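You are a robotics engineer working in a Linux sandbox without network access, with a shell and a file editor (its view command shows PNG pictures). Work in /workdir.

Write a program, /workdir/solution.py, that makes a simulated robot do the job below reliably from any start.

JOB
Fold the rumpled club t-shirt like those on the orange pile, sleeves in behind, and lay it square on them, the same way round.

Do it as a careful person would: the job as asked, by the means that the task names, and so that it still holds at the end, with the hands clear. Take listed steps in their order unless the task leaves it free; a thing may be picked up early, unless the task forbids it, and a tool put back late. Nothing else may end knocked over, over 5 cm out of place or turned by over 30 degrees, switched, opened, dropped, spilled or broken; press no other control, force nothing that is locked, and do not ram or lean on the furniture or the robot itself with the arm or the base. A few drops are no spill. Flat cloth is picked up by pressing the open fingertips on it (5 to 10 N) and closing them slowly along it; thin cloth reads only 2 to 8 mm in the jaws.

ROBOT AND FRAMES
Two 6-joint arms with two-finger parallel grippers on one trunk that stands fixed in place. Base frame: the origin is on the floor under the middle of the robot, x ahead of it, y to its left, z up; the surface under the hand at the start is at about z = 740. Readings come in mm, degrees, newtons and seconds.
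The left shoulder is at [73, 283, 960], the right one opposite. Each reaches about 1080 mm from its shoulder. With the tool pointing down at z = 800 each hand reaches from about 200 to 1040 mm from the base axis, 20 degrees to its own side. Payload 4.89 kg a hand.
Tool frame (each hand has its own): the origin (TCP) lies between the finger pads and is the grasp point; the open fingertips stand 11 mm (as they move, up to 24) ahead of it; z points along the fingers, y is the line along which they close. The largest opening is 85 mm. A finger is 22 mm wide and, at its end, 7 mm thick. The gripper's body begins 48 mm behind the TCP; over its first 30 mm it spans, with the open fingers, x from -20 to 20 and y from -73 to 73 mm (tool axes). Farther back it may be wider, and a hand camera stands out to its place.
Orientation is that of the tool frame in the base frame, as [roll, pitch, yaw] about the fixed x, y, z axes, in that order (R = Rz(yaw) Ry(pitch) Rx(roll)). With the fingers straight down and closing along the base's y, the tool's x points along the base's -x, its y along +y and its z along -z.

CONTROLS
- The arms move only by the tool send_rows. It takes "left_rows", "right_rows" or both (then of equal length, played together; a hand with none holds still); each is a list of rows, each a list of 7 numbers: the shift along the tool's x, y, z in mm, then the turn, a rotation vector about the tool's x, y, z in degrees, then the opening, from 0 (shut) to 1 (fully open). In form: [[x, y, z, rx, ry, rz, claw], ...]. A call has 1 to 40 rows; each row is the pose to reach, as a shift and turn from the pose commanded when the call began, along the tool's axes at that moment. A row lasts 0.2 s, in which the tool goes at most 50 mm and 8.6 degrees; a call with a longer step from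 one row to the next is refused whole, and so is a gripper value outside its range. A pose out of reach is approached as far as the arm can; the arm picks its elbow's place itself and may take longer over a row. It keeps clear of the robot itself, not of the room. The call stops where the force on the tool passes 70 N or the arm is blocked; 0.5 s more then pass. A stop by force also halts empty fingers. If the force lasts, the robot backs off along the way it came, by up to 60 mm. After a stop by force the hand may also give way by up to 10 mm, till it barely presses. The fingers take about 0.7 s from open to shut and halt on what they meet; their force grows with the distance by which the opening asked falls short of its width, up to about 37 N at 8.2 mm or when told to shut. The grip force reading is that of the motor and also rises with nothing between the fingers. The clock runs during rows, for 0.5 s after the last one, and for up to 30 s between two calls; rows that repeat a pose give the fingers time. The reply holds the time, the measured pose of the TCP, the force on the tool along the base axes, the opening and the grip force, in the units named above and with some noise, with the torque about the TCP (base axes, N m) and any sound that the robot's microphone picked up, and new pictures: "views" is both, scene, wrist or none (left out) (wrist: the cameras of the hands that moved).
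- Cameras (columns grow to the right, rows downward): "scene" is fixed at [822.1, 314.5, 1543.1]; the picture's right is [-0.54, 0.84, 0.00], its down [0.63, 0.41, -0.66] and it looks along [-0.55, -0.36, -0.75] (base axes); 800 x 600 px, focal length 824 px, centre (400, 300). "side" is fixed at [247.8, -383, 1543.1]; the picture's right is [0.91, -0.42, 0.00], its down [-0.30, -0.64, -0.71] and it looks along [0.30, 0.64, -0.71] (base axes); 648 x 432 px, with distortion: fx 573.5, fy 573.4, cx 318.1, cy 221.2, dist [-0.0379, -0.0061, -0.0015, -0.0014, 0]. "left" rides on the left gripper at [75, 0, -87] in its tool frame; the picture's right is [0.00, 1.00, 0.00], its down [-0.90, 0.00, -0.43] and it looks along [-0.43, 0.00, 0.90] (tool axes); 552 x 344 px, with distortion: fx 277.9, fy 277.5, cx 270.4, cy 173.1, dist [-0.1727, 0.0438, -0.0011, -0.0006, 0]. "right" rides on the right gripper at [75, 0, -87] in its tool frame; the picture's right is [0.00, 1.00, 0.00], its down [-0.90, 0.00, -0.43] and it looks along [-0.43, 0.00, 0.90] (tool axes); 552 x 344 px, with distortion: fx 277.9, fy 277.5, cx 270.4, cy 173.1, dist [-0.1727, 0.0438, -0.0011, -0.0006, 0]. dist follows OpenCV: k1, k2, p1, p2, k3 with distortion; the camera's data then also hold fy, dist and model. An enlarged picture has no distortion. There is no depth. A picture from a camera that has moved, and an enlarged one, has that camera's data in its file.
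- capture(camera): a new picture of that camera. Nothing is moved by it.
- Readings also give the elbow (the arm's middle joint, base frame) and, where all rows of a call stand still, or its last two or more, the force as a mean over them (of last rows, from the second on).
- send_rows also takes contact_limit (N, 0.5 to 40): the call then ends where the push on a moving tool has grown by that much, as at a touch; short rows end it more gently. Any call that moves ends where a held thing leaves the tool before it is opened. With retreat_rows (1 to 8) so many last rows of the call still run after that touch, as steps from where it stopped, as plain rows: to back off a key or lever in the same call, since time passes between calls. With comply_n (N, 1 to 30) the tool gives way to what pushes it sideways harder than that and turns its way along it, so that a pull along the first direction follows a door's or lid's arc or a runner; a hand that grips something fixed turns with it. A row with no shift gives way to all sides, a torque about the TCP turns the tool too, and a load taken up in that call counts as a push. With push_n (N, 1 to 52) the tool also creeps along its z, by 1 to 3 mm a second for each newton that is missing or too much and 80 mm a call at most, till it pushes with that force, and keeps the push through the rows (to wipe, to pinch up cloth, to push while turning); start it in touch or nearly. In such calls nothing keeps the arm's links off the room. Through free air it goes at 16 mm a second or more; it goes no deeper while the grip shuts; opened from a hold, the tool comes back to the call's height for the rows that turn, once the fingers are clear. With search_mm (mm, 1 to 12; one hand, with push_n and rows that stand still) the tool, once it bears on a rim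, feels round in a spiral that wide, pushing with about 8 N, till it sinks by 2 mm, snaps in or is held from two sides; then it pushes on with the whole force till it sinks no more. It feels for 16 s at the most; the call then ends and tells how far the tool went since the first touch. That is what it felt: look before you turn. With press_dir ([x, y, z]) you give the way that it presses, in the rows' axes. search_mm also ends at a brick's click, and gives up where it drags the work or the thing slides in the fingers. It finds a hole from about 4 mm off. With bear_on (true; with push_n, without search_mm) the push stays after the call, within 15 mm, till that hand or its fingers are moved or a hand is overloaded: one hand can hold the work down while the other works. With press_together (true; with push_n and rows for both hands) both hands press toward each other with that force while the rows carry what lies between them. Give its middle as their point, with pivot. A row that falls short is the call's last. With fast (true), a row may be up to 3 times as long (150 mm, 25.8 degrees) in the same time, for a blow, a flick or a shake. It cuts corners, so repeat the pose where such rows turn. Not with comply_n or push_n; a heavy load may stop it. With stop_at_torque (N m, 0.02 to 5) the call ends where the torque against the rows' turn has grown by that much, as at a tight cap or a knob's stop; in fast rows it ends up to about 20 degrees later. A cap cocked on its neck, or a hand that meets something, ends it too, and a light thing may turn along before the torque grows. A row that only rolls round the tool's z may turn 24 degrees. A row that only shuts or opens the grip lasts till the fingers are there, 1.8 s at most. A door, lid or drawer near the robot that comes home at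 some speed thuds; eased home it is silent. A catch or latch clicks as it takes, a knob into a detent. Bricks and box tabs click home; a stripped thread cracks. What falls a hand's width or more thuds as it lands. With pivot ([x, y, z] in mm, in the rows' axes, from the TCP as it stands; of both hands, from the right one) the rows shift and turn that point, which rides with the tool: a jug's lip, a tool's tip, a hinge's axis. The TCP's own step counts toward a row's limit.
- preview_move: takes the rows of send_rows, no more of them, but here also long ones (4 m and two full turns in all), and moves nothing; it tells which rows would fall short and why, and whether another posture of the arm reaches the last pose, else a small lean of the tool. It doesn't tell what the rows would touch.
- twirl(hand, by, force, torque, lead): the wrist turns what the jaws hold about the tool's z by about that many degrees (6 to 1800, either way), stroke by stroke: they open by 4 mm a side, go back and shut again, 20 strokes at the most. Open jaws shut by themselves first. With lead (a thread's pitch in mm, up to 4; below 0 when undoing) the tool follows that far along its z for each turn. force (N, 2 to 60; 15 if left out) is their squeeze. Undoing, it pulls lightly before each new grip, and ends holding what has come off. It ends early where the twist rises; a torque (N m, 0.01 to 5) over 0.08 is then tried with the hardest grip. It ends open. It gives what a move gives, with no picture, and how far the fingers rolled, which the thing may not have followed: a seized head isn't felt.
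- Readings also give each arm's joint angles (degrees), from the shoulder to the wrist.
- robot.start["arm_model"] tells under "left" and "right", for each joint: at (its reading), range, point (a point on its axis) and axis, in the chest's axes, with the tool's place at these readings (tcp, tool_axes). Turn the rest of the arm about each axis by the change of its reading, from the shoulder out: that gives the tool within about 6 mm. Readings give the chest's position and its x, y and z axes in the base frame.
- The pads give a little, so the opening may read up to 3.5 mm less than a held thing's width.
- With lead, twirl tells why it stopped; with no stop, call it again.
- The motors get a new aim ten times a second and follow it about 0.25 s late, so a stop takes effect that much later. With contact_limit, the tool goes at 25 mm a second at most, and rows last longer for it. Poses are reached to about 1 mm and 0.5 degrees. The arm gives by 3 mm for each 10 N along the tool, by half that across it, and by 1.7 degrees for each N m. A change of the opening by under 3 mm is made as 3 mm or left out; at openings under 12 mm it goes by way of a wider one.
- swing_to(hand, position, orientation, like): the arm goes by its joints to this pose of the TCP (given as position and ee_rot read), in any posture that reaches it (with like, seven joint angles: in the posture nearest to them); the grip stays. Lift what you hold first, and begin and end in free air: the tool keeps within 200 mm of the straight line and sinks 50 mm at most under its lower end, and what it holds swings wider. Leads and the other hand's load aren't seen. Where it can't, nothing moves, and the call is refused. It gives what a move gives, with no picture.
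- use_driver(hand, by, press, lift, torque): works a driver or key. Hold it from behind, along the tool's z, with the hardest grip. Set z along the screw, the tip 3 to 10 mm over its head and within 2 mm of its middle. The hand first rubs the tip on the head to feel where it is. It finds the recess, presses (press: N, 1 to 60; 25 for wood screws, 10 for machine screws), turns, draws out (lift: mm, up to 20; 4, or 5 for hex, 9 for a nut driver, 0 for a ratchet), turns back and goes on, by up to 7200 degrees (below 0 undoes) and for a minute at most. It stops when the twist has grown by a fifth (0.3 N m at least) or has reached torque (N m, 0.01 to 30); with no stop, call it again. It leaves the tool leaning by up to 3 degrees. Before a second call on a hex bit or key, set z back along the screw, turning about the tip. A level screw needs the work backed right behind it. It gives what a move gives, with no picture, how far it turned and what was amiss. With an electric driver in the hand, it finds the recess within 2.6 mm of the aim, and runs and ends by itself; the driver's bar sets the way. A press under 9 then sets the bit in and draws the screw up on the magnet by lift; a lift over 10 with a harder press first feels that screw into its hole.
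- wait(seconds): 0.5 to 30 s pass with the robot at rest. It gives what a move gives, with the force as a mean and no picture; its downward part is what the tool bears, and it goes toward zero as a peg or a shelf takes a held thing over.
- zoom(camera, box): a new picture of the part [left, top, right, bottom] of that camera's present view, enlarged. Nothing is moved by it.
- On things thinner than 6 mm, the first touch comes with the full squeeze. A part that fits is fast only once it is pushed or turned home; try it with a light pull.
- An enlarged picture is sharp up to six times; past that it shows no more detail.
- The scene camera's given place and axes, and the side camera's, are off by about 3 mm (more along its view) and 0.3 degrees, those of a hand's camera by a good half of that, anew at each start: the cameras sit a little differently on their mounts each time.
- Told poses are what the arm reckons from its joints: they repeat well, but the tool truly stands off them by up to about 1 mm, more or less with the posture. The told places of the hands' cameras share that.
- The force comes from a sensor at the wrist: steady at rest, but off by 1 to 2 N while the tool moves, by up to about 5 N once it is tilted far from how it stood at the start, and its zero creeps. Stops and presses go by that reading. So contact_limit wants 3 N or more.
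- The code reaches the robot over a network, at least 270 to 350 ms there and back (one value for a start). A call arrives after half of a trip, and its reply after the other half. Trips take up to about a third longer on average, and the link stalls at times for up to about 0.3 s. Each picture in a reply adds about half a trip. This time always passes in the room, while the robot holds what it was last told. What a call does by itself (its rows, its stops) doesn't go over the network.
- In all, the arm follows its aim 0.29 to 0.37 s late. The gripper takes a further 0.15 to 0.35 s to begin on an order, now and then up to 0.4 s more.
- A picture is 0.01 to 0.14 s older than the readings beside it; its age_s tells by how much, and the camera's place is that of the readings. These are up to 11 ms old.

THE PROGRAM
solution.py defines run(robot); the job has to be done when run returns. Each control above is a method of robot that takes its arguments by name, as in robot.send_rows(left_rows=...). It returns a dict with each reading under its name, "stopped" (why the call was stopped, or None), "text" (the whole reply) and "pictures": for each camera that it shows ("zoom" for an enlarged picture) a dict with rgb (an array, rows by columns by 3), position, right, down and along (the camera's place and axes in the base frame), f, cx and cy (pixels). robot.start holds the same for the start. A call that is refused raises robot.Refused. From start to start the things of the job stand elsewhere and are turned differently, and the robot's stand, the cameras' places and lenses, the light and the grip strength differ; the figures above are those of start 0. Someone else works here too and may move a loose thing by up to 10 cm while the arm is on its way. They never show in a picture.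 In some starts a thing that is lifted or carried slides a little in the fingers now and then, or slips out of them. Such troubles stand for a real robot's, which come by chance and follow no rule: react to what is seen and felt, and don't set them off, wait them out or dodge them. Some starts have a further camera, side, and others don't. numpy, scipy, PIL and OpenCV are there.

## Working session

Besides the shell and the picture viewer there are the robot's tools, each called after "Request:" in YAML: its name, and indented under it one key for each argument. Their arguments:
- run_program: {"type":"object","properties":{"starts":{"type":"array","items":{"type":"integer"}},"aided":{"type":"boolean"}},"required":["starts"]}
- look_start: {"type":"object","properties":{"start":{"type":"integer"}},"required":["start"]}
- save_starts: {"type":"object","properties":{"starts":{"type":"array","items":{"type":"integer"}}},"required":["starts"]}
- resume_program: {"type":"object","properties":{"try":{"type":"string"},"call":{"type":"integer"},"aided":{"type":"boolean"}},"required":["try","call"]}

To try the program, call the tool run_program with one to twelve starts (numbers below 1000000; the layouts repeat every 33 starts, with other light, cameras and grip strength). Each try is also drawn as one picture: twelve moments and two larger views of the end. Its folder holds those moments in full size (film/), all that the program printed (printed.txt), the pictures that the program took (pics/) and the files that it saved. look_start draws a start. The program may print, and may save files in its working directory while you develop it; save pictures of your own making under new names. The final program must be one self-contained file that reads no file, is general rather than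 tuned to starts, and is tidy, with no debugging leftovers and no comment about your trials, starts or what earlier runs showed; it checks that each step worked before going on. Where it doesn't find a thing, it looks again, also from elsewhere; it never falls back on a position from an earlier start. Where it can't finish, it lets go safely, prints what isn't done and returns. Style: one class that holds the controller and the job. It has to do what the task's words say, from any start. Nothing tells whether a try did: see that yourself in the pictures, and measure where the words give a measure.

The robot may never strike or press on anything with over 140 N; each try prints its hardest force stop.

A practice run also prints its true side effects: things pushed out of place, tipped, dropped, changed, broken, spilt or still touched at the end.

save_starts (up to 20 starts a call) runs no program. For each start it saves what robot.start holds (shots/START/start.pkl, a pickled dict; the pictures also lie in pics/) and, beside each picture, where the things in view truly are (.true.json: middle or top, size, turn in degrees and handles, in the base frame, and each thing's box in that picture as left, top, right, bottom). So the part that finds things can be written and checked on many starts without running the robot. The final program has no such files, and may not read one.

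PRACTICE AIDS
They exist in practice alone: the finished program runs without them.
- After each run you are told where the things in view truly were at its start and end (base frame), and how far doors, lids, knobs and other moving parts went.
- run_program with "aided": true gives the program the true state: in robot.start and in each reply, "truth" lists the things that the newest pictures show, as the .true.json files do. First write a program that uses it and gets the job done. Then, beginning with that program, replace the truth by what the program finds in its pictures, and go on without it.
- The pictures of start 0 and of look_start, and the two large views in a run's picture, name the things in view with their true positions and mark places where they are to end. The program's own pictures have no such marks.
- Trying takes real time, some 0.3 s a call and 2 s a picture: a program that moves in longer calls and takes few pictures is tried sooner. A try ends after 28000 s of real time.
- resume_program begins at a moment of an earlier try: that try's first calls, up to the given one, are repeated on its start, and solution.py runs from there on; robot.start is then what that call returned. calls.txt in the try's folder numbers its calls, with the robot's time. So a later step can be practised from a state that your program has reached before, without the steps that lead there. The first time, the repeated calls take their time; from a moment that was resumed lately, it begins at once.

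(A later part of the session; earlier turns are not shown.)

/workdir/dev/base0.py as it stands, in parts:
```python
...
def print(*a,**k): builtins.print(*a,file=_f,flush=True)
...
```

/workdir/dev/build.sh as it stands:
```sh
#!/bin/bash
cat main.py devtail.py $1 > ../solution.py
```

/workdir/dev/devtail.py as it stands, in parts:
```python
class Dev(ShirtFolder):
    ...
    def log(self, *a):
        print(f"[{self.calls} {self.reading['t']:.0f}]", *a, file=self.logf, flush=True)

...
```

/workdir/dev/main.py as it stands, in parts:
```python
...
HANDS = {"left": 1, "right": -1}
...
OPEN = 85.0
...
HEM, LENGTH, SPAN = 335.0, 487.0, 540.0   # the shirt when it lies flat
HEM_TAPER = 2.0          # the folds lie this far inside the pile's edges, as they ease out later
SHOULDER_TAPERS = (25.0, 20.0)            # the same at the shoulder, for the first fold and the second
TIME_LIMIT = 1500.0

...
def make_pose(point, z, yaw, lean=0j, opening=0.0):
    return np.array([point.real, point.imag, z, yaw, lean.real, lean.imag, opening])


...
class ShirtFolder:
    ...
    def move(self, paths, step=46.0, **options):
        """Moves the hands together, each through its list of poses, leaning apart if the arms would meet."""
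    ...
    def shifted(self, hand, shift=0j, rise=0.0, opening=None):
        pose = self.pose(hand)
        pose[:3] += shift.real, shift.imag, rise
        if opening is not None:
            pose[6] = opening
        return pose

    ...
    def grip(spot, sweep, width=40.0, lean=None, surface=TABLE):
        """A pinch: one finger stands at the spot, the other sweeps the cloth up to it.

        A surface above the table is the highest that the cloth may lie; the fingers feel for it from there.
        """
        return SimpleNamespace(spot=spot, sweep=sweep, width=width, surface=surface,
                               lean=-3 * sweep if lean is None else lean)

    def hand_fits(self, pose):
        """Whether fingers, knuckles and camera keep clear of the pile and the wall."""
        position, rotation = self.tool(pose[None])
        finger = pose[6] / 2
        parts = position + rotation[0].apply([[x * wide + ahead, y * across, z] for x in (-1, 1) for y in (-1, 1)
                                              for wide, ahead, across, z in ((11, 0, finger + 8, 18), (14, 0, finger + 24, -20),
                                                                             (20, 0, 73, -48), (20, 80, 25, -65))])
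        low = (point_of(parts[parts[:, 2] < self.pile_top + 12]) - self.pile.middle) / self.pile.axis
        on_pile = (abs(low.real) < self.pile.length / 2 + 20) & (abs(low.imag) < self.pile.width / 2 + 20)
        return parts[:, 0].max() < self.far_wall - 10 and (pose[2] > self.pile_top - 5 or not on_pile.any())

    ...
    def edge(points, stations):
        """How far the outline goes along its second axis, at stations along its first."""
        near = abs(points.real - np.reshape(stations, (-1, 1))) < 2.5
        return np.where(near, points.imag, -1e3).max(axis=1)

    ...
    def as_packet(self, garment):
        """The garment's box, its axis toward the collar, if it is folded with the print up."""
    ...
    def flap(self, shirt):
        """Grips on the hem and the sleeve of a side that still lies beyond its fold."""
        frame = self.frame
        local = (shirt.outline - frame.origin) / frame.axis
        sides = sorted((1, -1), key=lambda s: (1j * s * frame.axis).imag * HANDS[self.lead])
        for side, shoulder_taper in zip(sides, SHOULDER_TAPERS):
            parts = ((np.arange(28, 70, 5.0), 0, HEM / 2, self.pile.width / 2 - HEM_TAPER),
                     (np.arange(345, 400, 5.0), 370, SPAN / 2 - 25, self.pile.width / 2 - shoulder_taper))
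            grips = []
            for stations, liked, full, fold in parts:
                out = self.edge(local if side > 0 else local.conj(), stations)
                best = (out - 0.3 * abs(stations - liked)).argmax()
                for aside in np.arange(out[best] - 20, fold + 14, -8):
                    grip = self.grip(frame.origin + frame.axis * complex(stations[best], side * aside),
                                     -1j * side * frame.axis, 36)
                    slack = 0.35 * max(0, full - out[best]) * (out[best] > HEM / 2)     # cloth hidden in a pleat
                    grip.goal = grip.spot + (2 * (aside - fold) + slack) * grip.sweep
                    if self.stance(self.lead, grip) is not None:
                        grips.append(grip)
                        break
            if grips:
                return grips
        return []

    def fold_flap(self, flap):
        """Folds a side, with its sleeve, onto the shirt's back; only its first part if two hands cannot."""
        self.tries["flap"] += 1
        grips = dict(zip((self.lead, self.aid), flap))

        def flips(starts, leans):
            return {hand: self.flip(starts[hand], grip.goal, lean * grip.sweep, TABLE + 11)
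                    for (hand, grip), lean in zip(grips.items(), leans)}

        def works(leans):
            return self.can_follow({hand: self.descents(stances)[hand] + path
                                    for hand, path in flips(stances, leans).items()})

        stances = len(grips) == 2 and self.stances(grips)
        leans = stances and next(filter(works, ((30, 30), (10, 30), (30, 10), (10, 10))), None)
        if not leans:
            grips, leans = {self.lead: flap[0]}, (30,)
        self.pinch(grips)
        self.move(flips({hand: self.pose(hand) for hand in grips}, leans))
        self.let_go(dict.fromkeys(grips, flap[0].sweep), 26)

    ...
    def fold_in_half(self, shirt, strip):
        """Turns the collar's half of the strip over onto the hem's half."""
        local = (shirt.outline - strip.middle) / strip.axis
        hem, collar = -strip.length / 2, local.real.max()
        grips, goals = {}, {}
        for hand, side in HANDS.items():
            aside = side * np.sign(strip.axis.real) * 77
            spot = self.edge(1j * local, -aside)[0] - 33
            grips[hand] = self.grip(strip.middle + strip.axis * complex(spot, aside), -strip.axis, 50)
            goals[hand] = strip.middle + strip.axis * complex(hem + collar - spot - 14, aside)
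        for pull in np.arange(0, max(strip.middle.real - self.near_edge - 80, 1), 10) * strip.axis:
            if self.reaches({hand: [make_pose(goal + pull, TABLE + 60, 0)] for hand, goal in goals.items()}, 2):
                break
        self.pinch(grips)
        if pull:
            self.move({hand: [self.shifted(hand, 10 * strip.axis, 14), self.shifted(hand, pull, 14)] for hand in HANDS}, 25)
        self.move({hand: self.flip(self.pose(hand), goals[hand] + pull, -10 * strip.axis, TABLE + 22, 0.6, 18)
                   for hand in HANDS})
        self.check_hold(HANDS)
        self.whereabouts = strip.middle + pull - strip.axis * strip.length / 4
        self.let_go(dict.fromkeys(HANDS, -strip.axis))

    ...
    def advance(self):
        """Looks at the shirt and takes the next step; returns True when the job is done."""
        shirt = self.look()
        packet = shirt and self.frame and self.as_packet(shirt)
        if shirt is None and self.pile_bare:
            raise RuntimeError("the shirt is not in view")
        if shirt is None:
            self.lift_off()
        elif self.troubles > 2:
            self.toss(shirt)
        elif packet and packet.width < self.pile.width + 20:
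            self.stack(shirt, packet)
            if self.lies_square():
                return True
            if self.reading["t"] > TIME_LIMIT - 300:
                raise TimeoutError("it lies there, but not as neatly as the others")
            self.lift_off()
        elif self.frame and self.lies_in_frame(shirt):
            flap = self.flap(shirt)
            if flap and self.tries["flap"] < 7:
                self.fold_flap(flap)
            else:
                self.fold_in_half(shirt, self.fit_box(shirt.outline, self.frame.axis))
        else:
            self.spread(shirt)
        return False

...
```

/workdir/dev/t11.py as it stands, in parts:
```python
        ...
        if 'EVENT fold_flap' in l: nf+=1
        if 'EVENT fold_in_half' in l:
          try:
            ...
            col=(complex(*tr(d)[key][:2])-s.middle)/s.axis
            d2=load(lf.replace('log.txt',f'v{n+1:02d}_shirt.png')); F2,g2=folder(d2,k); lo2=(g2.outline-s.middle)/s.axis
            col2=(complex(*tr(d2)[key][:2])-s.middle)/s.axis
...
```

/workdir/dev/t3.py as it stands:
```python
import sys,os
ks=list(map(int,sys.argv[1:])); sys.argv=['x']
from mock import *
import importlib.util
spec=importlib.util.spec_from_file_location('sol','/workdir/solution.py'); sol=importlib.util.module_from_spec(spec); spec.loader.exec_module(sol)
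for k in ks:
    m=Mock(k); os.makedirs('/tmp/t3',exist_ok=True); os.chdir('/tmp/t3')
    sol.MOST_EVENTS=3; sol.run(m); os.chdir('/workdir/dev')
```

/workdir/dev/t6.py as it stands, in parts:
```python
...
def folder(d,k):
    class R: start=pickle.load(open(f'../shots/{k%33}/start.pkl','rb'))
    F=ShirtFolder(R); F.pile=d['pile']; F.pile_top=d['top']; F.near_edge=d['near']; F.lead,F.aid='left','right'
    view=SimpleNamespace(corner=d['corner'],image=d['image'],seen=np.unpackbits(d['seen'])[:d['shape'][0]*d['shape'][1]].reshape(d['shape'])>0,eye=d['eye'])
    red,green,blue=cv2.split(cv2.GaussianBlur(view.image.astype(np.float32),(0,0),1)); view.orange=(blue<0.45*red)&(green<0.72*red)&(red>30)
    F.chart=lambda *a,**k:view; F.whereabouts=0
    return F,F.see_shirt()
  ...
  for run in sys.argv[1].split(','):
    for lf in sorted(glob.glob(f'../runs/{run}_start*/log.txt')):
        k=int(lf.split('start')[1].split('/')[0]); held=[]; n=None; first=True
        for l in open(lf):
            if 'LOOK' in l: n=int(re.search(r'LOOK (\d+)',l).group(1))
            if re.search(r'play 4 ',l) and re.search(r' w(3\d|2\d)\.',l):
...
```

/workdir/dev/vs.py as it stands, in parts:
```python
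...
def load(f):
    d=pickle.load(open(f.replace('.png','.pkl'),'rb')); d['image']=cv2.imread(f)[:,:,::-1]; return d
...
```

```bash
cd /workdir/dev; cat > t13.py <<'E'
import sys,re
from t6 import *
for run in sys.argv[1].split(','):
  for lf in sorted(glob.glob(f'../runs/{run}_start*/log.txt')):
    k=int(lf.split('start')[1].split('/')[0]); n=None
    for i,l in enumerate(open(lf)):
        if 'LOOK' in l: n=int(re.search(r'LOOK (\d+)',l).group(1))
        if 'EVENT fold_in_half' in l:
          try:
            d=load(lf.replace('log.txt',f'v{n+1:02d}_shirt.png')); F,g=folder(d,k); b=F.as_packet(g)
            print(run,k,round(b.print_area/F.pile.print_area,2),round(b.length),round(b.width-F.pile.width),np.round((b.logo-b.middle)/b.axis),np.round((F.pile.logo-F.pile.middle)/F.pile.axis))
          except Exception as e: print(run,k,'err',e)
E
python3 t13.py 015,018,019
```

```text
015 35 err 'NoneType' object has no attribute 'print_area'
015 37 0.97 239 -2 (-50+16j) (-62+9j)
015 40 0.94 232 0 (-59-2j) (-62+9j)
015 43 0.91 235 11 (-63+13j) (-61+9j)
015 45 0.98 245 -2 (-72+25j) (-62+9j)
015 46 1.04 229 -12 (-51+1j) (-62+9j)
015 46 1.01 231 -11 (-56-15j) (-61+9j)
015 47 0.99 230 -18 (-47+9j) (-62+9j)
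015 49 1.01 234 -18 (-61+14j) (-61+9j)
015 50 0.97 232 -11 (-53-7j) (-62+10j)
015 51 0.91 238 13 (-65+8j) (-59+10j)
015 52 0.96 237 -12 (-44+6j) (-62+9j)
018 109 0.98 237 -2 (-58-5j) (-62+9j)
018 117 0.98 236 9 (-64+3j) (-59+9j)
018 66 1.02 242 -14 (-63+13j) (-62+9j)
018 68 0.96 238 7 (-58+18j) (-62+9j)
018 68 1.0 229 -12 (-55-4j) (-62+9j)
018 69 1.03 236 -15 (-55+15j) (-61+9j)
018 74 0.97 231 -12 (-55+12j) (-62+9j)
018 76 1.02 235 5 (-55-1j) (-62+9j)
018 77 0.99 236 -2 (-57+26j) (-62+9j)
018 84 0.89 238 4 (-78+6j) (-59+10j)
019 133 1.05 240 -14 (-56+1j) (-61+9j)
019 134 0.94 238 2 (-62+25j) (-62+9j)
019 136 1.0 240 -7 (-56+10j) (-61+9j)
019 139 1.03 230 -22 (-49+7j) (-62+9j)
019 142 1.0 228 -4 (-50+3j) (-61+9j)
019 144 0.98 234 -4 (-58+2j) (-62+9j)
019 146 1.06 238 -10 (-59+1j) (-61+9j)
019 147 1.01 239 15 (-72+20j) (-59+9j)
019 148 0.99 236 -5 (-63+7j) (-62+9j)
019 149 0.95 237 -9 (-58+13j) (-62+9j)
019 150 0.84 236 21 (-61+14j) (-59+10j)
019 180 0.16 237 1 (-88+4j) (-60+9j)
```

```bash
cd /workdir/dev; python3 - <<'E'
s=open('main.py').read()
def rep(a,b):
    global s
    assert s.count(a)==1,(s.count(a),a)
    s=s.replace(a,b)
rep("TIME_LIMIT = 1500.0","TIME_LIMIT = 2000.0")
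rep('''            parts = ((np.arange(28, 70, 5.0), 0, HEM / 2, self.pile.width / 2 - HEM_TAPER),
                     (np.arange(345, 400, 5.0), 370, SPAN / 2 - 25, self.pile.width / 2 - shoulder_taper))
            grips = []
            for stations, liked, full, fold in parts:
''','''            parts = ((np.arange(28, 70, 5.0), 0, HEM / 2, self.pile.width / 2 - HEM_TAPER, 16),
                     (np.arange(345, 400, 5.0), 370, SPAN / 2 - 25, self.pile.width / 2 - shoulder_taper, -8))
            grips = []
            for stations, liked, full, fold, further in parts:
''')
rep('''                    grip.goal = grip.spot + (2 * (aside - fold) + slack) * grip.sweep
''','''                    grip.goal = grip.spot + (2 * (aside - fold) + slack) * grip.sweep
                    grip.goal_alone = grip.goal + further * grip.sweep      # a fold made by one hand runs askew
''')
rep('''            grips, leans = {self.lead: flap[0]}, (30,)
''','''            grips, leans = {self.lead: flap[0]}, (30,)
            flap[0].goal = flap[0].goal_alone
''')
rep('''        grips, goals = {}, {}
        for hand, side in HANDS.items():
            aside = side * np.sign(strip.axis.real) * 77
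            spot = self.edge(1j * local, -aside)[0] - 33
            grips[hand] = self.grip(strip.middle + strip.axis * complex(spot, aside), -strip.axis, 50)
            goals[hand] = strip.middle + strip.axis * complex(hem + collar - spot - 14, aside)
''','''        left, right = self.edge(local, collar - 55)[0], -self.edge(local.conj(), collar - 55)[0]
        half = np.clip((left - right) / 2 - 4, 68, 77)
        grips, goals = {}, {}
        for hand, side in HANDS.items():
            aside = side * np.sign(strip.axis.real) * half
            shoulder = (left + right) / 2 + aside
            spot = self.edge(1j * local, -shoulder)[0] - 33
            grips[hand] = self.grip(strip.middle + strip.axis * complex(spot, shoulder), -strip.axis, 50,
                                    3 * strip.axis + 0.35j * side * (77 - half))
            goals[hand] = strip.middle + strip.axis * complex(hem + collar - spot - 14, aside)
''')
rep('''        elif packet and packet.width < self.pile.width + 20:
''','''        elif packet and packet.width < self.pile.width + 20 and packet.print_area > 0.6 * self.pile.print_area:
''')
open('main.py','w').write(s)
E
./build.sh; python3 t3.py 0 2>&1 | tail -2; timeout 500 python3 mock.py 0 2 10 15 18 2>&1 | tail; grep -B1 -A12 -m1 "EVENT fold_flap" ../runs/019_start134/log.txt | cut -c1-330;  grep -B1 -A6 -m1 "EVENT fold_flap" ../runs/019_start150/log.txt | cut -c1-330; grep -B1 -A6 -m1 "EVENT fold_flap" ../runs/019_start147/log.txt | cut -c1-330
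```

```text
0 toss toss toss
   camera low left 786 [247. 479. 772.]
   camera low right 790 [245. 299. 772.]
   camera low left 786 [648. 465. 786.]
   camera low right 790 [644. 307. 786.]
   camera low left 786 [247. 479. 772.]
   camera low right 790 [245. 299. 772.]
   camera low left 786 [648. 465. 786.]
   camera low right 790 [644. 307. 786.]
Not done: the shirt is not folded neatly on the pile (time ran out).
18 place (394+402j) t 2028 previews 523 lean 35 ['toss 824', 'hem 881', 'flap l 3', 'flap l 3', 'flap l 3', 'flap l 3', 'half 560', 'toss 824', 'hem 881', 'flap l 3', 'flap l 3', 'flap l 3', 'flap l 3', 'half 560', 'toss 824', 'hem 881', 'flap l 3', 'flap l 3', 'flap l 3', 'flap l 3', 'half 560', 'toss 824', 'hem 881', 'flap l 3', 'flap l 3', 'flap l 3', 'flap l 3', 'half 560', 'toss 824', 'hem 881', 'flap l 3', 'flap l 3', 'flap l 3', 'flap l 3', 'half 560', 'toss 824', 'hem 881', 'flap l 3', 'flap l 3', 'flap l 3', 'flap l 3', 'half 560', 'toss 824', 'hem 881', 'flap l 3', 'flap l 3', 'flap l 3', 'flap l 3', 'half 560', 'toss 824', 'hem 881', 'flap l 3', 'flap l 3', 'flap l 3', 'flap l 3', 'half 560', 'toss 824', 'hem 881', 'flap l 3', 'flap l 3', 'flap l 3', 'flap l 3', 'half 560', 'toss 824', 'hem 881']
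[104 116]   body (0.72, 479, -179, True) packet None edge 48
[104 116] EVENT fold_flap
[105 116]    preview left hand would fall short: row 27, 28 (row 27: the arm would meet the other arm; short by 6.0 mm and 1.0 degrees; another posture of the arm reaches the last pose) right hand would fall short: row 20, 21, 22, 23, 24, 25, 26, 27 (row 20: the arm would meet the
[106 116]    preview left hand would fall short: row 27 (row 27: the arm would meet the other arm; short by 3.0 mm and 0.0 degrees; another posture of the arm reaches the last pose) right hand would fall short: row 20, 21, 22, 23, 24, 25, 26, 27 (row 20: the arm would meet the oth
[107 116]    preview right hand would fall short: row 24 (row 24: the arm would meet the other arm; short by 45.0 mm and 1.0 degrees; another posture of the arm reaches the last pose)
[108 116]    preview left hand would fall short: row 26 (row 26: the arm would meet the other arm; short by 17.0 mm and 1.0 degrees; another posture of the arm reaches the last pose) right hand would fall short: row 22, 23, 24, 25, 26 (row 22: the arm would meet the other arm; sho
[110 128]   play 11   | l [862, 52, 868, 0, 0, -3] w36.1 g0 F[0, 0, -1] | r [440, -421, 1050, 0, 0, 0] w85.1 g0 F[0, 0, 0]
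[112 130]   play 2   | l [865, 53, 796, 1, 0, -3] w36.1 g0 F[0, 0, 0] | r [440, -420, 1050, 0, 0, 0] w85.1 g0 F[-1, 0, 1]
[113 133]   play 3 {'contact_limit': 14}  | l [865, 54, 740, 1, 0, -3] w36.1 g1 F[0, 0, 2]
[114 136]   play 8 {'push_n': 6}  | l [864, 71, 742, 0, 0, -3] w2.9 g4 F[0, -2, 6]
[115 138]   play 2   | l [864, 71, 743, 0, 0, -3] w2.4 g43 F[0, 0, 0]
[117 142]   play 9   | l [863, 179, 747, 0, 0, 30] w2.0 g43 F[-2, 0, 1]
[118 143]   play 4   | l [863, 179, 750, 0, 0, 30] w26.0 g0 F[-1, 0, 2]
[120 146]   play 6   | l [863, 213, 869, 1, 0, 0] w26.0 g0 F[0, 0, 0]
[178 216]   body (0.85, 473, -177, True) packet None edge 43
[178 216] EVENT fold_flap
[179 216]    preview left hand would fall short: row 26 (row 26: the arm would meet the other arm; short by 5.0 mm and 1.0 degrees; another posture of the arm reaches the last pose) right hand would fall short: row 20, 21, 22, 23, 24, 25, 26 (row 20: the arm would meet the other a
[180 216]    preview right hand would fall short: row 19, 20, 21, 22, 23, 24, 25, 26 (row 19: the arm would meet the other arm; short by 4.0 mm and 0.0 degrees; another posture of the arm reaches the last pose)
[181 216]    preview right hand would fall short: row 22, 23 (row 22: the arm would meet the other arm; short by 16.0 mm and 1.0 degrees; another posture of the arm reaches the last pose)
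[182 216]    preview right hand would fall short: row 21, 22, 23, 24 (row 21: the arm would meet the other arm; short by 12.0 mm and 0.0 degrees; another posture of the arm reaches the last pose)
[184 226]   play 11   | l [854, 219, 870, 3, 0, -3] w36.0 g0 F[0, 0, 1] | r [440, -419, 1050, 0, 0, 0] w85.3 g0 F[1, 0, 0]
[186 229]   play 2   | l [854, 222, 795, 3, 0, -3] w36.0 g0 F[0, 0, 0] | r [440, -421, 1050, 0, 0, 0] w85.3 g0 F[1, 0, 0]
[416 536]   body (1.58, 486, -179, True) packet None edge 16
[416 536] EVENT fold_flap
[417 536]    preview right hand would fall short: row 18, 19, 20, 21, 22, 23, 24, 25, 26, 27 (row 18: the arm would meet the other arm; short by 24.0 mm and 2.0 degrees; another posture of the arm reaches the last pose)
[418 536]    preview right hand would fall short: row 18, 19, 20, 21, 22, 23, 24, 25, 26, 27 (row 18: the arm would meet the other arm; short by 38.0 mm and 4.0 degrees; another posture of the arm reaches the last pose)
[419 536]    preview right hand would fall short: row 19, 20, 21, 22, 23, 24, 25, 26 (row 19: the arm would meet the other arm; short by 12.0 mm and 0.0 degrees; another posture of the arm reaches the last pose)
[420 536]    preview left hand would fall short: row 26 (row 26: the arm would meet the other arm; short by 13.0 mm and 1.0 degrees; another posture of the arm reaches the last pose) right hand would fall short: row 19, 20, 21, 22, 23, 24, 25, 26 (row 19: the arm would meet the ot
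[422 547]   play 11   | l [931, 167, 870, 1, -5, -2] w36.7 g0 F[1, 1, 0] | r [440, -420, 1050, 0, 0, 0] w85.0 g0 F[0, 0, 0]
[424 549]   play 2   | l [932, 167, 795, 1, -2, -3] w36.7 g0 F[0, 0, 0] | r [441, -420, 1051, 0, 0, 0] w85.0 g0 F[0, 0, -1]
```

```bash
cd /workdir/dev; grep -n -i "logo\|white\|print" mock.py | head -20
```

```text
14:        s.poly=HEAP+complex(*L['heap']); s.logo=None; s.t=0; s.stitch=None
29:            if cam<790: print('   camera low',h,round(cam),np.round(PP[-1]))
58:        if s.logo is not None: fill(s.logo+rect(30,30),750,(220,220,210))
66:        if yaws: m.poly=e-np.array([0+130j,180+190j,370+190j,380-140j,250-200j,0-130j]); m.logo=None; m.stitch=e-np.array([356+190j,366-140j]); s.ev('toss',round(e.real))
80:        m.poly=s.whereabouts+strip.axis*np.array([118+97j,-118+97j,-118-97j,118-97j]); m.logo=s.whereabouts+strip.axis*60
82:        super().stack(*p,**k); m=s.robot; m.poly=m.logo=None; s.ev('stack'); m.top=805; m.off=40j if os.environ.get('FAIL') and s.tries['stack']==1 else 0
84:        super().draw_out(hand); m=s.robot; m.poly=HEAP+s.whereabouts; m.top=781; m.off=0; m.logo=m.stitch=None; s.ev('draw',hand[0],np.round(s.whereabouts))
87:        if s.n>1: print(''.join(traceback.format_exc(limit=-2))); raise KeyboardInterrupt
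93:    print(k,'place',np.round(d.place()),'t',round(m.t),'previews',m.np,'lean',round(m.maxlean),d.events,flush=True)
```

```bash
cd /workdir/dev; sed -n 52,60p mock.py; sed -i 's/fill(s.logo+rect(30,30),750/fill(s.logo+rect(36,36),750/' mock.py; timeout 550 python3 mock.py 0 2 10 15 18 2>&1 | cut -c1-250 | uniq | tail -20
```

```text
            q=(np.c_[pts.real,pts.imag,np.full(len(pts),z)]-eye)@ax.T; q[:,2]=np.maximum(q[:,2],20)
            return np.round(np.c_[f*q[:,0]/q[:,2]+cx,f*q[:,1]/q[:,2]+cy]*16).astype(np.int32)
        im=np.full((347,552,3),(100,92,80),np.uint8); fill=lambda p,z,c:cv2.fillPoly(im,[px(p,z)],c,cv2.LINE_AA,4)
        sq=np.array([1+1j,-1+1j,-1-1j,1-1j]); rect=lambda a,b:sq.real*a+1j*sq.imag*b
        fill(complex(s.near+360,s.left-700)+rect(360,700),740,(180,176,170))
        if s.poly is not None: fill(s.poly,746,(170,78,25))
        if s.logo is not None: fill(s.logo+rect(30,30),750,(220,220,210))
        if s.stitch is not None: cv2.polylines(im,[px(s.stitch,746)],False,(130,55,20),3,cv2.LINE_AA,4)
        fill(s.pile+s.pa*rect(115,102),781,(170,78,25)); fill(s.pile+s.off+s.pa*rect(115,102),s.top,(170,78,25)); fill(s.pile+s.off+s.pa*(rect(35,55)-60),s.top,(220,220,210))
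The shirt lies folded on the pile.
0 place (300+134j) t 227 previews 56 lean 30 ['toss 730', 'hem 787', 'flap lr 3', 'flap lr 3', 'half 666', 'stack']
The shirt lies folded on the pile.
2 place (392+234j) t 283 previews 65 lean 30 ['toss 822', 'hem 879', 'flap l 3', 'flap l 3', 'flap l 3', 'flap l 3', 'half 679', 'stack']
The shirt lies folded on the pile.
10 place (300+198j) t 279 previews 64 lean 30 ['toss 730', 'hem 787', 'flap l 3', 'flap l 3', 'flap l 3', 'flap l 3', 'half 666', 'stack']
The shirt lies folded on the pile.
15 place (493+366j) t 310 previews 71 lean 35 ['toss 893', 'hem 920', 'drag 60', 'flap l 3', 'flap l 3', 'flap l 3', 'flap l 3', 'half 660', 'stack']
   camera low left 786 [247. 479. 772.]
   camera low right 790 [245. 299. 772.]
   camera low left 786 [648. 465. 786.]
   camera low right 790 [644. 307. 786.]
The shirt lies folded on the pile.
18 place (394+402j) t 287 previews 69 lean 35 ['toss 824', 'hem 881', 'flap l 3', 'flap l 3', 'flap l 3', 'flap l 3', 'half 560', 'stack']
```

```bash
cd /workdir/dev; python3 - <<'E'
s=open('main.py').read()
def rep(a,b):
    global s
    assert s.count(a)==1,(s.count(a),a)
    s=s.replace(a,b)
rep('''        self.tries["flap"] += 1
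        grips = dict(zip((self.lead, self.aid), flap))
''','''        if not flap:
            raise RuntimeError("the shirt's side is out of reach")
        self.tries["flap"] += 1
        grips = dict(zip((self.lead, self.aid), flap))
''')
rep('TIME_LIMIT - 300','TIME_LIMIT - 400')
open('main.py','w').write(s)
E
timeout 550 python3 mock.py 0 15 2>&1 | cut -c1-250 | uniq | tail -5; cp main.py main_v7.py; cp main.py ../solution.py; python3 -m pyflakes ../solution.py; awk 'length>120' ../solution.py | wc -l; grep -n "#" ../solution.py | grep -v -- "-----" | cut -c1-170
```

```text
The shirt lies folded on the pile.
0 place (300+134j) t 227 previews 56 lean 30 ['toss 730', 'hem 787', 'flap lr 3', 'flap lr 3', 'half 666', 'stack']
The shirt lies folded on the pile.
15 place (493+366j) t 310 previews 71 lean 35 ['toss 893', 'hem 920', 'drag 60', 'flap l 3', 'flap l 3', 'flap l 3', 'flap l 3', 'half 660', 'stack']
5
19:TRAVEL = 870.0           # height at which empty hands pass over everything
20:HANG = 1320.0            # height at which the shirt hangs clear of the table
22:TIP = 24.0               # TCP to the shut fingertips
23:WRIST = 266.0            # shut fingertips to the wrist
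28:HEM, LENGTH, SPAN = 335.0, 487.0, 540.0   # the shirt when it lies flat
29:HEM_TAPER = 2.0          # the folds lie this far inside the pile's edges, as they ease out later
30:SHOULDER_TAPERS = (25.0, 20.0)            # the same at the shoulder, for the first fold and the second
73:        self.lead, self.aid = HANDS     # the hand on the shirt's side, the hand on the pile's side
76:        self.pile_bare = False          # whether the last look showed the pile whole, with nothing on it
79:        self.whereabouts = None         # middle of the shirt, as last seen or laid
80:        self.frame = None               # hem's middle and way to the collar, once it lay flat
81:        self.last_held = []             # where the hands last set the cloth down
83:        self.troubles = 0               # steps in a row that went wrong
182:                if np.linalg.norm(now - before) > 180:      # keep on the same way past half a turn
205:                self.reading = self.robot.wait(seconds=0.5)     # a call that breaks off may still have moved the arms
867:                    slack = 0.35 * max(0, full - out[best]) * (out[best] > HEM / 2)     # cloth hidden in a pleat
869:                    grip.goal_alone = grip.goal + further * grip.sweep      # a fold made by one hand runs askew
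python3.13: No module named pyflakes
```

```bash
cd /workdir/dev; awk 'length>120 {print FILENAME":"NR": "$0}' main.py; python3 - <<'E'
import ast,re
s=open('main.py').read(); t=ast.parse(s)
names=[n.name for n in ast.walk(t) if isinstance(n,ast.FunctionDef)]
print([n for n in names if len(re.findall(r'\b'+n+r'\b',s))<2])
consts=[x.id for n in t.body if isinstance(n,ast.Assign) for x in ast.walk(n.targets[0]) if isinstance(x,ast.Name)]
print([n for n in consts+['suppress','islice','permutations','product','gaussian_filter1d','map_coordinates','maximum_filter1d'] if len(re.findall(r'\b'+n+r'\b',s))<2])
attrs=set(re.findall(r'self\.(\w+)',s)); print([a for a in attrs if len(re.findall(r'\b'+a+r'\b',s))<2])
E
```

```text
main.py:184:             call[hand + "_rows"] = np.c_[back.apply(position - origin), turns, np.clip(poses[:, 6] / OPEN, 0, 1)].tolist()
main.py:219:             splayed = {hand: np.add(path, make_pose(0j, 0, 0, 1j * HANDS[hand] * splay)) for hand, path in paths.items()}
main.py:262:                                               for wide, ahead, across, z in ((11, 0, finger + 8, 18), (14, 0, finger + 24, -20),
main.py:762:         pairs = [sorted(pair, key=lambda grip: (grip.tip / complex(1, HANDS[self.lead])).real) for pair in product(*ends)]
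main.py:928:             self.move({hand: [self.shifted(hand, 10 * strip.axis, 14), self.shifted(hand, pull, 14)] for hand in HANDS}, 25)
['__init__']
[]
[]
```

```bash
cd /workdir/dev; python3 - <<'E'
s=open('main.py').read()
def rep(a,b):
    global s
    assert s.count(a)==1,(s.count(a),a)
    s=s.replace(a,b)
rep('''            call[hand + "_rows"] = np.c_[back.apply(position - origin), turns, np.clip(poses[:, 6] / OPEN, 0, 1)].tolist()
''','''            claw = np.clip(poses[:, 6] / OPEN, 0, 1)
            call[hand + "_rows"] = np.c_[back.apply(position - origin), turns, claw].tolist()
''')
rep('''            splayed = {hand: np.add(path, make_pose(0j, 0, 0, 1j * HANDS[hand] * splay)) for hand, path in paths.items()}
''','''            splayed = {hand: path + make_pose(0j, 0, 0, 1j * HANDS[hand] * splay) for hand, path in paths.items()}
''')
rep('''        parts = position + rotation[0].apply([[x * wide + ahead, y * across, z] for x in (-1, 1) for y in (-1, 1)
                                              for wide, ahead, across, z in ((11, 0, finger + 8, 18), (14, 0, finger + 24, -20),
                                                                             (20, 0, 73, -48), (20, 80, 25, -65))])
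''','''        sections = (11, 0, finger + 8, 18), (14, 0, finger + 24, -20), (20, 0, 73, -48), (20, 80, 25, -65)
        parts = position + rotation[0].apply([[x * wide + ahead, y * across, z] for x in (-1, 1) for y in (-1, 1)
                                              for wide, ahead, across, z in sections])
''')
rep('''        pairs = [sorted(pair, key=lambda grip: (grip.tip / complex(1, HANDS[self.lead])).real) for pair in product(*ends)]
''','''        outward = complex(1, HANDS[self.lead])
        pairs = [sorted(pair, key=lambda grip: (grip.tip / outward).real) for pair in product(*ends)]
''')
rep('''            self.move({hand: [self.shifted(hand, 10 * strip.axis, 14), self.shifted(hand, pull, 14)] for hand in HANDS}, 25)
''','''            self.move({hand: [self.shifted(hand, shift, 14) for shift in (10 * strip.axis, pull)]
                       for hand in HANDS}, 25)
''')
open('main.py','w').write(s)
E
timeout 550 python3 mock.py 0 15 18 2>&1 | cut -c1-250 | uniq | tail -12; ./build.sh; python3 t3.py 0 | tail -2; cp main.py main_v7.py; cp main.py ../solution.py; awk 'length>120' ../solution.py | wc -l; tail -5 ../solution.py
```

```text
The shirt lies folded on the pile.
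0 place (300+134j) t 227 previews 56 lean 30 ['toss 730', 'hem 787', 'flap lr 3', 'flap lr 3', 'half 666', 'stack']
The shirt lies folded on the pile.
15 place (493+366j) t 310 previews 71 lean 35 ['toss 893', 'hem 920', 'drag 60', 'flap l 3', 'flap l 3', 'flap l 3', 'flap l 3', 'half 660', 'stack']
   camera low left 786 [247. 479. 772.]
   camera low right 790 [245. 299. 772.]
   camera low left 786 [648. 465. 786.]
   camera low right 790 [644. 307. 786.]
The shirt lies folded on the pile.
18 place (394+402j) t 287 previews 69 lean 35 ['toss 824', 'hem 881', 'flap l 3', 'flap l 3', 'flap l 3', 'flap l 3', 'half 560', 'stack']
0 toss toss toss
0
            print(f"Not done: the shirt is not folded neatly on the pile ({trouble}).")


def run(robot):
    ShirtFolder(robot).work()
```

Request:
run_program:
  starts: [20,21,22,23,24,25,26,27,28,29,30,31]
  aided: false

```text
start 20: the program ran to its end; ended at 265 s after 209 calls; force stops 0; side effects: none; picture: runs/020_start20/film.png
truly, at the start (base frame, mm): orange t-shirt middle [518.0, 93.0, 770.0], its own corners (two of the hem, then the upper outer ends) [[448.0, 135.0, 742.0], [499.0, 69.0, 745.0], [482.0, 15.0, 741.0], [489.0, 194.0, 741.0]], the middle of its top edge [606.0, 43.0, 749.0], 18% lying open; folded orange t-shirt middle [549.0, -280.0, 771.0], turned -117.0 degrees; folded orange t-shirt middle [559.0, -275.0, 750.0], turned -120.0 degrees
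truly, at the end (base frame, mm): orange t-shirt middle [555.0, -274.0, 795.0], its own corners (two of the hem, then the upper outer ends) [[692.0, -296.0, 780.0], [629.0, -355.0, 790.0], [616.0, -228.0, 797.0], [545.0, -293.0, 797.0]], the middle of its top edge [655.0, -330.0, 791.0], 25% lying open; folded orange t-shirt middle [549.0, -279.0, 771.0], turned -117.0 degrees; folded orange t-shirt middle [559.0, -275.0, 750.0], turned -120.0 degrees
The shirt lies folded on the pile.

start 21: the program ran to its end; ended at 292 s after 236 calls; force stops 0; side effects: none; picture: runs/020_start21/film.png
truly, at the start (base frame, mm): orange t-shirt middle [640.0, 163.0, 770.0], its own corners (two of the hem, then the upper outer ends) [[561.0, 151.0, 742.0], [641.0, 132.0, 745.0], [663.0, 80.0, 741.0], [554.0, 223.0, 741.0]], the middle of its top edge [740.0, 180.0, 749.0], 18% lying open; folded orange t-shirt middle [658.0, -165.0, 771.0], turned -85.0 degrees; folded orange t-shirt middle [671.0, -157.0, 750.0], turned -88.0 degrees
truly, at the end (base frame, mm): orange t-shirt middle [650.0, -163.0, 794.0], its own corners (two of the hem, then the upper outer ends) [[777.0, -127.0, 790.0], [782.0, -196.0, 791.0], [659.0, -129.0, 800.0], [642.0, -212.0, 797.0]], the middle of its top edge [762.0, -136.0, 792.0], 27% lying open; folded orange t-shirt middle [658.0, -165.0, 771.0], turned -85.0 degrees; folded orange t-shirt middle [671.0, -157.0, 750.0], turned -88.0 degrees
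The shirt lies folded on the pile.

start 22: the program ran to its end; ended at 325 s after 246 calls; force stops 0; side effects: none; picture: runs/020_start22/film.png
truly, at the start (base frame, mm): orange t-shirt middle [545.0, -90.0, 770.0], its own corners (two of the hem, then the upper outer ends) [[471.0, -60.0, 742.0], [531.0, -117.0, 745.0], [523.0, -173.0, 741.0], [501.0, 6.0, 741.0]], the middle of its top edge [640.0, -126.0, 749.0], 18% lying open; folded orange t-shirt middle [492.0, -428.0, 771.0], turned -95.0 degrees; folded orange t-shirt middle [501.0, -429.0, 750.0], turned -97.0 degrees
truly, at the end (base frame, mm): orange t-shirt middle [489.0, -423.0, 797.0], its own corners (two of the hem, then the upper outer ends) [[596.0, -398.0, 787.0], [585.0, -447.0, 792.0], [498.0, -421.0, 800.0], [469.0, -405.0, 792.0]], the middle of its top edge [611.0, -429.0, 796.0], 22% lying open; folded orange t-shirt middle [492.0, -428.0, 771.0], turned -95.0 degrees; folded orange t-shirt middle [501.0, -429.0, 750.0], turned -97.0 degrees
The shirt lies folded on the pile.

start 23: the program ran to its end; ended at 252 s after 207 calls; force stops 0; side effects: none; picture: runs/020_start23/film.png
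truly, at the start (base frame, mm): orange t-shirt middle [497.0, -5.0, 770.0], its own corners (two of the hem, then the upper outer ends) [[418.0, 6.0, 742.0], [490.0, -35.0, 745.0], [495.0, -91.0, 741.0], [432.0, 77.0, 741.0]], the middle of its top edge [598.0, -18.0, 749.0], 18% lying open; folded orange t-shirt middle [540.0, -308.0, 771.0], turned -98.0 degrees; folded orange t-shirt middle [549.0, -312.0, 750.0], turned -100.0 degrees
truly, at the end (base frame, mm): orange t-shirt middle [547.0, -311.0, 794.0], its own corners (two of the hem, then the upper outer ends) [[675.0, -299.0, 783.0], [666.0, -371.0, 782.0], [586.0, -277.0, 801.0], [571.0, -370.0, 797.0]], the middle of its top edge [656.0, -326.0, 788.0], 26% lying open; folded orange t-shirt middle [540.0, -308.0, 771.0], turned -98.0 degrees; folded orange t-shirt middle [549.0, -312.0, 750.0], turned -100.0 degrees
The shirt lies folded on the pile.

start 24: the program ran to its end; ended at 1305 s after 991 calls; force stops 0; side effects: none; picture: runs/020_start24/film.png
truly, at the start (base frame, mm): orange t-shirt middle [510.0, 255.0, 770.0], its own corners (two of the hem, then the upper outer ends) [[444.0, 301.0, 742.0], [489.0, 232.0, 745.0], [469.0, 179.0, 741.0], [489.0, 358.0, 741.0]], the middle of its top edge [594.0, 198.0, 749.0], 18% lying open; folded orange t-shirt middle [535.0, -96.0, 771.0], turned -118.0 degrees; folded orange t-shirt middle [545.0, -92.0, 750.0], turned -121.0 degrees
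truly, at the end (base frame, mm): orange t-shirt middle [528.0, -90.0, 797.0], its own corners (two of the hem, then the upper outer ends) [[652.0, -141.0, 773.0], [616.0, -204.0, 794.0], [565.0, -46.0, 805.0], [469.0, -90.0, 791.0]], the middle of its top edge [636.0, -121.0, 802.0], 26% lying open; folded orange t-shirt middle [535.0, -96.0, 771.0], turned -118.0 degrees; folded orange t-shirt middle [545.0, -92.0, 750.0], turned -121.0 degrees
Trying again: stopped in row 2 (left hand): the arm was blocked (arm near the other arm); the commanded pose is now the measured one.
Trying again: stopped in row 2 (left hand): the arm was blocked (arm near the other arm); the commanded pose is now the measured one.
Trying again: stopped in row 2 (left hand): the arm was blocked (arm near the other arm); the commanded pose is now the measured one.
Trying again: stopped in row 4 (left hand): the arm was blocked (arm near the other arm); the commanded pose is now the measured one.
Trying again: there is no place in reach to lay the shirt out.
Trying again: stopped in row 4 (left hand): the arm was blocked (arm near the other arm); the commanded pose is now the measured one.
Trying again: stopped in row 11 (left hand): the arm was blocked (arm near the other arm); the commanded pose is now the measured one.
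The shirt lies folded on the pile.

start 25: the program ran to its end; ended at 2028 s after 1574 calls; force stops 0; side effects: none; picture: runs/020_start25/film.png
truly, at the start (base frame, mm): orange t-shirt middle [606.0, -46.0, 770.0], its own corners (two of the hem, then the upper outer ends) [[527.0, -33.0, 742.0], [598.0, -76.0, 745.0], [603.0, -132.0, 741.0], [543.0, 38.0, 741.0]], the middle of its top edge [707.0, -61.0, 749.0], 18% lying open; folded orange t-shirt middle [602.0, -418.0, 771.0], turned -99.0 degrees; folded orange t-shirt middle [612.0, -422.0, 750.0], turned -102.0 degrees
truly, at the end (base frame, mm): orange t-shirt middle [552.0, 54.0, 750.0], its own corners (two of the hem, then the upper outer ends) [[805.0, 62.0, 748.0], [798.0, 28.0, 755.0], [450.0, 45.0, 755.0], [483.0, 18.0, 774.0]], the middle of its top edge [327.0, 48.0, 743.0], 43% lying open; folded orange t-shirt middle [602.0, -418.0, 771.0], turned -99.0 degrees; folded orange t-shirt middle [612.0, -422.0, 750.0], turned -102.0 degrees
Trying again: a hand cannot reach its goal.
Trying again: a hand cannot reach its goal.
Trying again: a hand cannot reach its goal.
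Trying again: a hand cannot reach its goal.
Trying again: a hand cannot reach its goal.
Trying again: a hand cannot reach its goal.
Trying again: a hand cannot reach its goal.
Trying again: a hand cannot reach its goal.
Trying again: a hand cannot reach its goal.
Trying again: a hand cannot reach its goal.
Trying again: a hand cannot reach its goal.
Trying again: a hand cannot reach its goal.
Trying again: there is no place in reach to lay the shirt out.
Not done: the shirt is not folded neatly on the pile (time ran out).

start 26: the program ran to its end; ended at 2028 s after 1502 calls; force stops 0; side effects: none; picture: runs/020_start26/film.png
truly, at the start (base frame, mm): orange t-shirt middle [628.0, -105.0, 770.0], its own corners (two of the hem, then the upper outer ends) [[550.0, -86.0, 742.0], [618.0, -134.0, 745.0], [617.0, -191.0, 741.0], [572.0, -17.0, 741.0]], the middle of its top edge [727.0, -129.0, 749.0], 18% lying open; folded orange t-shirt middle [654.0, -513.0, 771.0], turned -98.0 degrees; folded orange t-shirt middle [663.0, -517.0, 750.0], turned -101.0 degrees
truly, at the end (base frame, mm): orange t-shirt middle [708.0, 63.0, 746.0], its own corners (two of the hem, then the upper outer ends) [[851.0, 263.0, 746.0], [563.0, 285.0, 749.0], [501.0, -86.0, 754.0], [682.0, -45.0, 741.0]], the middle of its top edge [775.0, -143.0, 742.0], 70% lying open; folded orange t-shirt middle [663.0, -517.0, 750.0], turned -101.0 degrees; folded orange t-shirt middle [654.0, -513.0, 771.0], turned -98.0 degrees
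Trying again: a hand cannot reach its goal.
Trying again: a hand cannot reach its goal.
Trying again: a hand cannot reach its goal.
Trying again: a hand cannot reach its goal.
Trying again: a hand cannot reach its goal.
Trying again: a hand cannot reach its goal.
Trying again: a hand cannot reach its goal.
Trying again: a hand cannot reach its goal.
Trying again: a hand cannot reach its goal.
Trying again: the right hand holds no cloth.
Trying again: the right hand holds no cloth.
Trying again: a hand cannot reach its goal.
Trying again: a hand cannot reach its goal.
Trying again: a hand cannot reach its goal.
Not done: the shirt is not folded neatly on the pile (time ran out).

start 27: the program ran to its end; ended at 742 s after 536 calls; force stops 0; side effects: none; picture: runs/020_start27/film.png
truly, at the start (base frame, mm): orange t-shirt middle [519.0, -19.0, 770.0], its own corners (two of the hem, then the upper outer ends) [[439.0, -9.0, 742.0], [511.0, -49.0, 745.0], [518.0, -106.0, 741.0], [452.0, 62.0, 741.0]], the middle of its top edge [619.0, -31.0, 749.0], 18% lying open; folded orange t-shirt middle [516.0, -412.0, 771.0], turned -96.0 degrees; folded orange t-shirt middle [525.0, -414.0, 750.0], turned -99.0 degrees
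truly, at the end (base frame, mm): orange t-shirt middle [513.0, -410.0, 795.0], its own corners (two of the hem, then the upper outer ends) [[620.0, -379.0, 798.0], [636.0, -457.0, 786.0], [553.0, -357.0, 804.0], [501.0, -432.0, 790.0]], the middle of its top edge [627.0, -416.0, 793.0], 25% lying open; folded orange t-shirt middle [516.0, -412.0, 771.0], turned -96.0 degrees; folded orange t-shirt middle [525.0, -414.0, 750.0], turned -99.0 degrees
Trying again: the left hand holds no cloth.
The shirt lies folded on the pile.

start 28: the program ran to its end; ended at 256 s after 205 calls; force stops 0; side effects: none; picture: runs/020_start28/film.png
truly, at the start (base frame, mm): orange t-shirt middle [532.0, -25.0, 770.0], its own corners (two of the hem, then the upper outer ends) [[451.0, -20.0, 742.0], [526.0, -55.0, 745.0], [537.0, -111.0, 741.0], [460.0, 52.0, 741.0]], the middle of its top edge [633.0, -29.0, 749.0], 18% lying open; folded orange t-shirt middle [445.0, -462.0, 771.0], turned -109.0 degrees; folded orange t-shirt middle [454.0, -461.0, 750.0], turned -111.0 degrees
truly, at the end (base frame, mm): orange t-shirt middle [447.0, -464.0, 794.0], its own corners (two of the hem, then the upper outer ends) [[570.0, -481.0, 784.0], [546.0, -573.0, 783.0], [472.0, -430.0, 795.0], [455.0, -502.0, 793.0]], the middle of its top edge [553.0, -492.0, 789.0], 27% lying open; folded orange t-shirt middle [444.0, -462.0, 771.0], turned -109.0 degrees; folded orange t-shirt middle [454.0, -461.0, 750.0], turned -111.0 degrees
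The shirt lies folded on the pile.

start 29: the program ran to its end; ended at 570 s after 433 calls; force stops 0; side effects: none; picture: runs/020_start29/film.png
truly, at the start (base frame, mm): orange t-shirt middle [553.0, 19.0, 770.0], its own corners (two of the hem, then the upper outer ends) [[484.0, 61.0, 742.0], [534.0, -6.0, 745.0], [516.0, -60.0, 741.0], [525.0, 120.0, 741.0]], the middle of its top edge [640.0, -33.0, 749.0], 18% lying open; folded orange t-shirt middle [590.0, -359.0, 771.0], turned -107.0 degrees; folded orange t-shirt middle [600.0, -359.0, 750.0], turned -110.0 degrees
truly, at the end (base frame, mm): orange t-shirt middle [585.0, -358.0, 797.0], its own corners (two of the hem, then the upper outer ends) [[698.0, -376.0, 795.0], [695.0, -433.0, 788.0], [603.0, -375.0, 799.0], [580.0, -366.0, 788.0]], the middle of its top edge [689.0, -402.0, 796.0], 24% lying open; folded orange t-shirt middle [589.0, -359.0, 771.0], turned -107.0 degrees; folded orange t-shirt middle [600.0, -359.0, 750.0], turned -110.0 degrees
The shirt lies folded on the pile.

start 30: the program ran to its end; ended at 831 s after 647 calls; force stops 1, the hardest at 70 N; side effects: none; picture: runs/020_start30/film.png
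truly, at the start (base frame, mm): orange t-shirt middle [526.0, -86.0, 770.0], its own corners (two of the hem, then the upper outer ends) [[454.0, -52.0, 742.0], [510.0, -113.0, 745.0], [499.0, -168.0, 741.0], [488.0, 11.0, 741.0]], the middle of its top edge [619.0, -128.0, 749.0], 18% lying open; folded orange t-shirt middle [362.0, -372.0, 771.0], turned -89.0 degrees; folded orange t-shirt middle [370.0, -367.0, 750.0], turned -91.0 degrees
truly, at the end (base frame, mm): orange t-shirt middle [354.0, -373.0, 797.0], its own corners (two of the hem, then the upper outer ends) [[454.0, -347.0, 795.0], [461.0, -427.0, 796.0], [342.0, -360.0, 794.0], [373.0, -352.0, 796.0]], the middle of its top edge [467.0, -386.0, 789.0], 25% lying open; folded orange t-shirt middle [361.0, -372.0, 771.0], turned -89.0 degrees; folded orange t-shirt middle [370.0, -367.0, 750.0], turned -91.0 degrees
Trying again: stopped in row 2 (left hand): the force on the tool passed its limit at 70 N (the readings are from after the stop); the commanded pose is now the measured one.
Trying again: the right hand fell short.
Trying again: the right hand fell short.
Trying again: the shirt is not in view.
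Trying again: the shirt is not in view.
Trying again: the shirt is not in view.
Trying again: the shirt is not in view.
Trying again: the shirt is not in view.
Trying again: the shirt is not in view.
Trying again: the shirt is not in view.
Trying again: the shirt is not in view.
Not done: the shirt is not folded neatly on the pile (the shirt is not in view).

start 31: the program ran to its end; ended at 517 s after 412 calls; force stops 0; side effects: none; picture: runs/020_start31/film.png
truly, at the start (base frame, mm): orange t-shirt middle [681.0, 86.0, 770.0], its own corners (two of the hem, then the upper outer ends) [[605.0, 110.0, 742.0], [669.0, 58.0, 745.0], [665.0, 1.0, 741.0], [630.0, 178.0, 741.0]], the middle of its top edge [779.0, 57.0, 749.0], 18% lying open; folded orange t-shirt middle [554.0, -277.0, 771.0], turned -76.0 degrees; folded orange t-shirt middle [565.0, -264.0, 750.0], turned -79.0 degrees
truly, at the end (base frame, mm): orange t-shirt middle [554.0, -276.0, 794.0], its own corners (two of the hem, then the upper outer ends) [[679.0, -208.0, 790.0], [682.0, -275.0, 787.0], [561.0, -226.0, 803.0], [591.0, -336.0, 791.0]], the middle of its top edge [659.0, -244.0, 792.0], 25% lying open; folded orange t-shirt middle [554.0, -277.0, 771.0], turned -76.0 degrees; folded orange t-shirt middle [565.0, -264.0, 750.0], turned -79.0 degrees
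The shirt lies folded on the pile.
```

```bash
cd /workdir/runs; ls 020_start25 | head; ls 020_start25/pics | wc -l; head -c 1500 020_start25/calls.txt; cat 020_start25/printed.txt | head -5; cat ../dev/fr.py
```

```text
calls.txt
film
film.png
pics
printed.txt
solution.py
1066
1 1.8 s send_rows
2 2.1 s preview_move
3 4.2 s send_rows
4 4.5 s zoom
5 5.0 s zoom
6 5.5 s preview_move
7 7.9 s send_rows
8 8.2 s zoom
9 8.6 s zoom
10 9.1 s zoom
11 9.6 s zoom
12 10.0 s zoom
13 10.5 s preview_move
14 13.0 s send_rows
15 13.3 s zoom
16 13.7 s zoom
17 14.2 s zoom
18 14.7 s zoom
19 15.1 s zoom
20 15.6 s zoom
21 16.0 s zoom
22 16.5 s zoom
23 17.0 s zoom
24 17.4 s zoom
25 17.9 s preview_move
26 20.6 s send_rows
27 20.9 s zoom
28 21.5 s preview_move
29 23.0 s send_rows
30 23.3 s zoom
31 23.8 s preview_move
32 25.8 s send_rows
33 26.1 s zoom
34 26.6 s zoom
35 27.1 s zoom
36 27.5 s zoom
37 28.0 s zoom
38 28.5 s zoom
39 28.9 s zoom
40 29.4 s zoom
41 30.0 s preview_move
42 30.3 s preview_move
43 35.9 s send_rows
44 36.2 s preview_move
45 37.5 s send_rows
46 40.6 s send_rows
47 44.0 s send_rows
48 46.1 s send_rows
49 46.4 s preview_move
50 46.7 s preview_move
51 50.9 s send_rows
52 51.2 s preview_move
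53 57.6 s send_rows
54 57.9 s preview_move
55 58.3 s preview_move
56 60.4 s send_rows
57 60.8 s preview_move
58 65.4 s send_rows
59 67.1 s send_rows
60 67.4 s preview_move
61 69.1 s send_rows
62 69.4 s preview_move
63 72.7 s send_rows
64 73.0 s zoom
65 73.4 s zoom
66 73.9 s zoom
67 74.4 s zoom
68 74.8 s zoom
69 75.3 s zoom
70 75.8 s preview_move
71 77.3 s send_rows
72 77.6 s zoom
73 78.1 s zoom
74 78.6 s zoom
75 79.1 s zoom
76 79.5 s zoom
77 80.0 s zoom
78 80.5 s preview_move
79 80.8 s preview_move
80 81.1 s preview_move
81 84.8 s send_rows
82 85.1 s preview_move
83 86.4 sTrying again: a hand cannot reach its goal.
Trying again: a hand cannot reach its goal.
Trying again: a hand cannot reach its goal.
Trying again: a hand cannot reach its goal.
Trying again: a hand cannot reach its goal.
import sys
from vs import *
# fr.py run:start:idx,... cols size  -> views in the shirt's frame with fold lines
ims=[];lab=[]
for spec in sys.argv[1].split(' '):
    r,k,idx=spec.split(':')
    for n in idx.split(','):
        f=glob.glob(f'../runs/{r}_start{k}/v{int(n):02d}_*.png')[0]; d=load(f)
        fr=d['frame']
        if fr is None: fr=load(glob.glob(f'../runs/{r}_start{k}/v{int(n)+1:02d}_*.png')[0])['frame']
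        V,U=np.indices((580,600)); P=fr.origin+fr.axis*((V-40)+1j*(U-300))-d['corner']
        im=cv2.remap(np.ascontiguousarray(d['image']),P.imag.astype(np.float32),P.real.astype(np.float32),1)
        for s in (1,-1): cv2.line(im,(300+s*101,40),(300+s*79,410),(0,255,255),1)
        cv2.line(im,(300,0),(300,30),(0,255,255),1)
        S=int(sys.argv[3]); ims.append(cv2.resize(im,(S,S*580//600),interpolation=cv2.INTER_AREA)); lab.append(f'{r} {k} {n}')
save('../pics/a.png',montage(ims,int(sys.argv[2]),lab))
```

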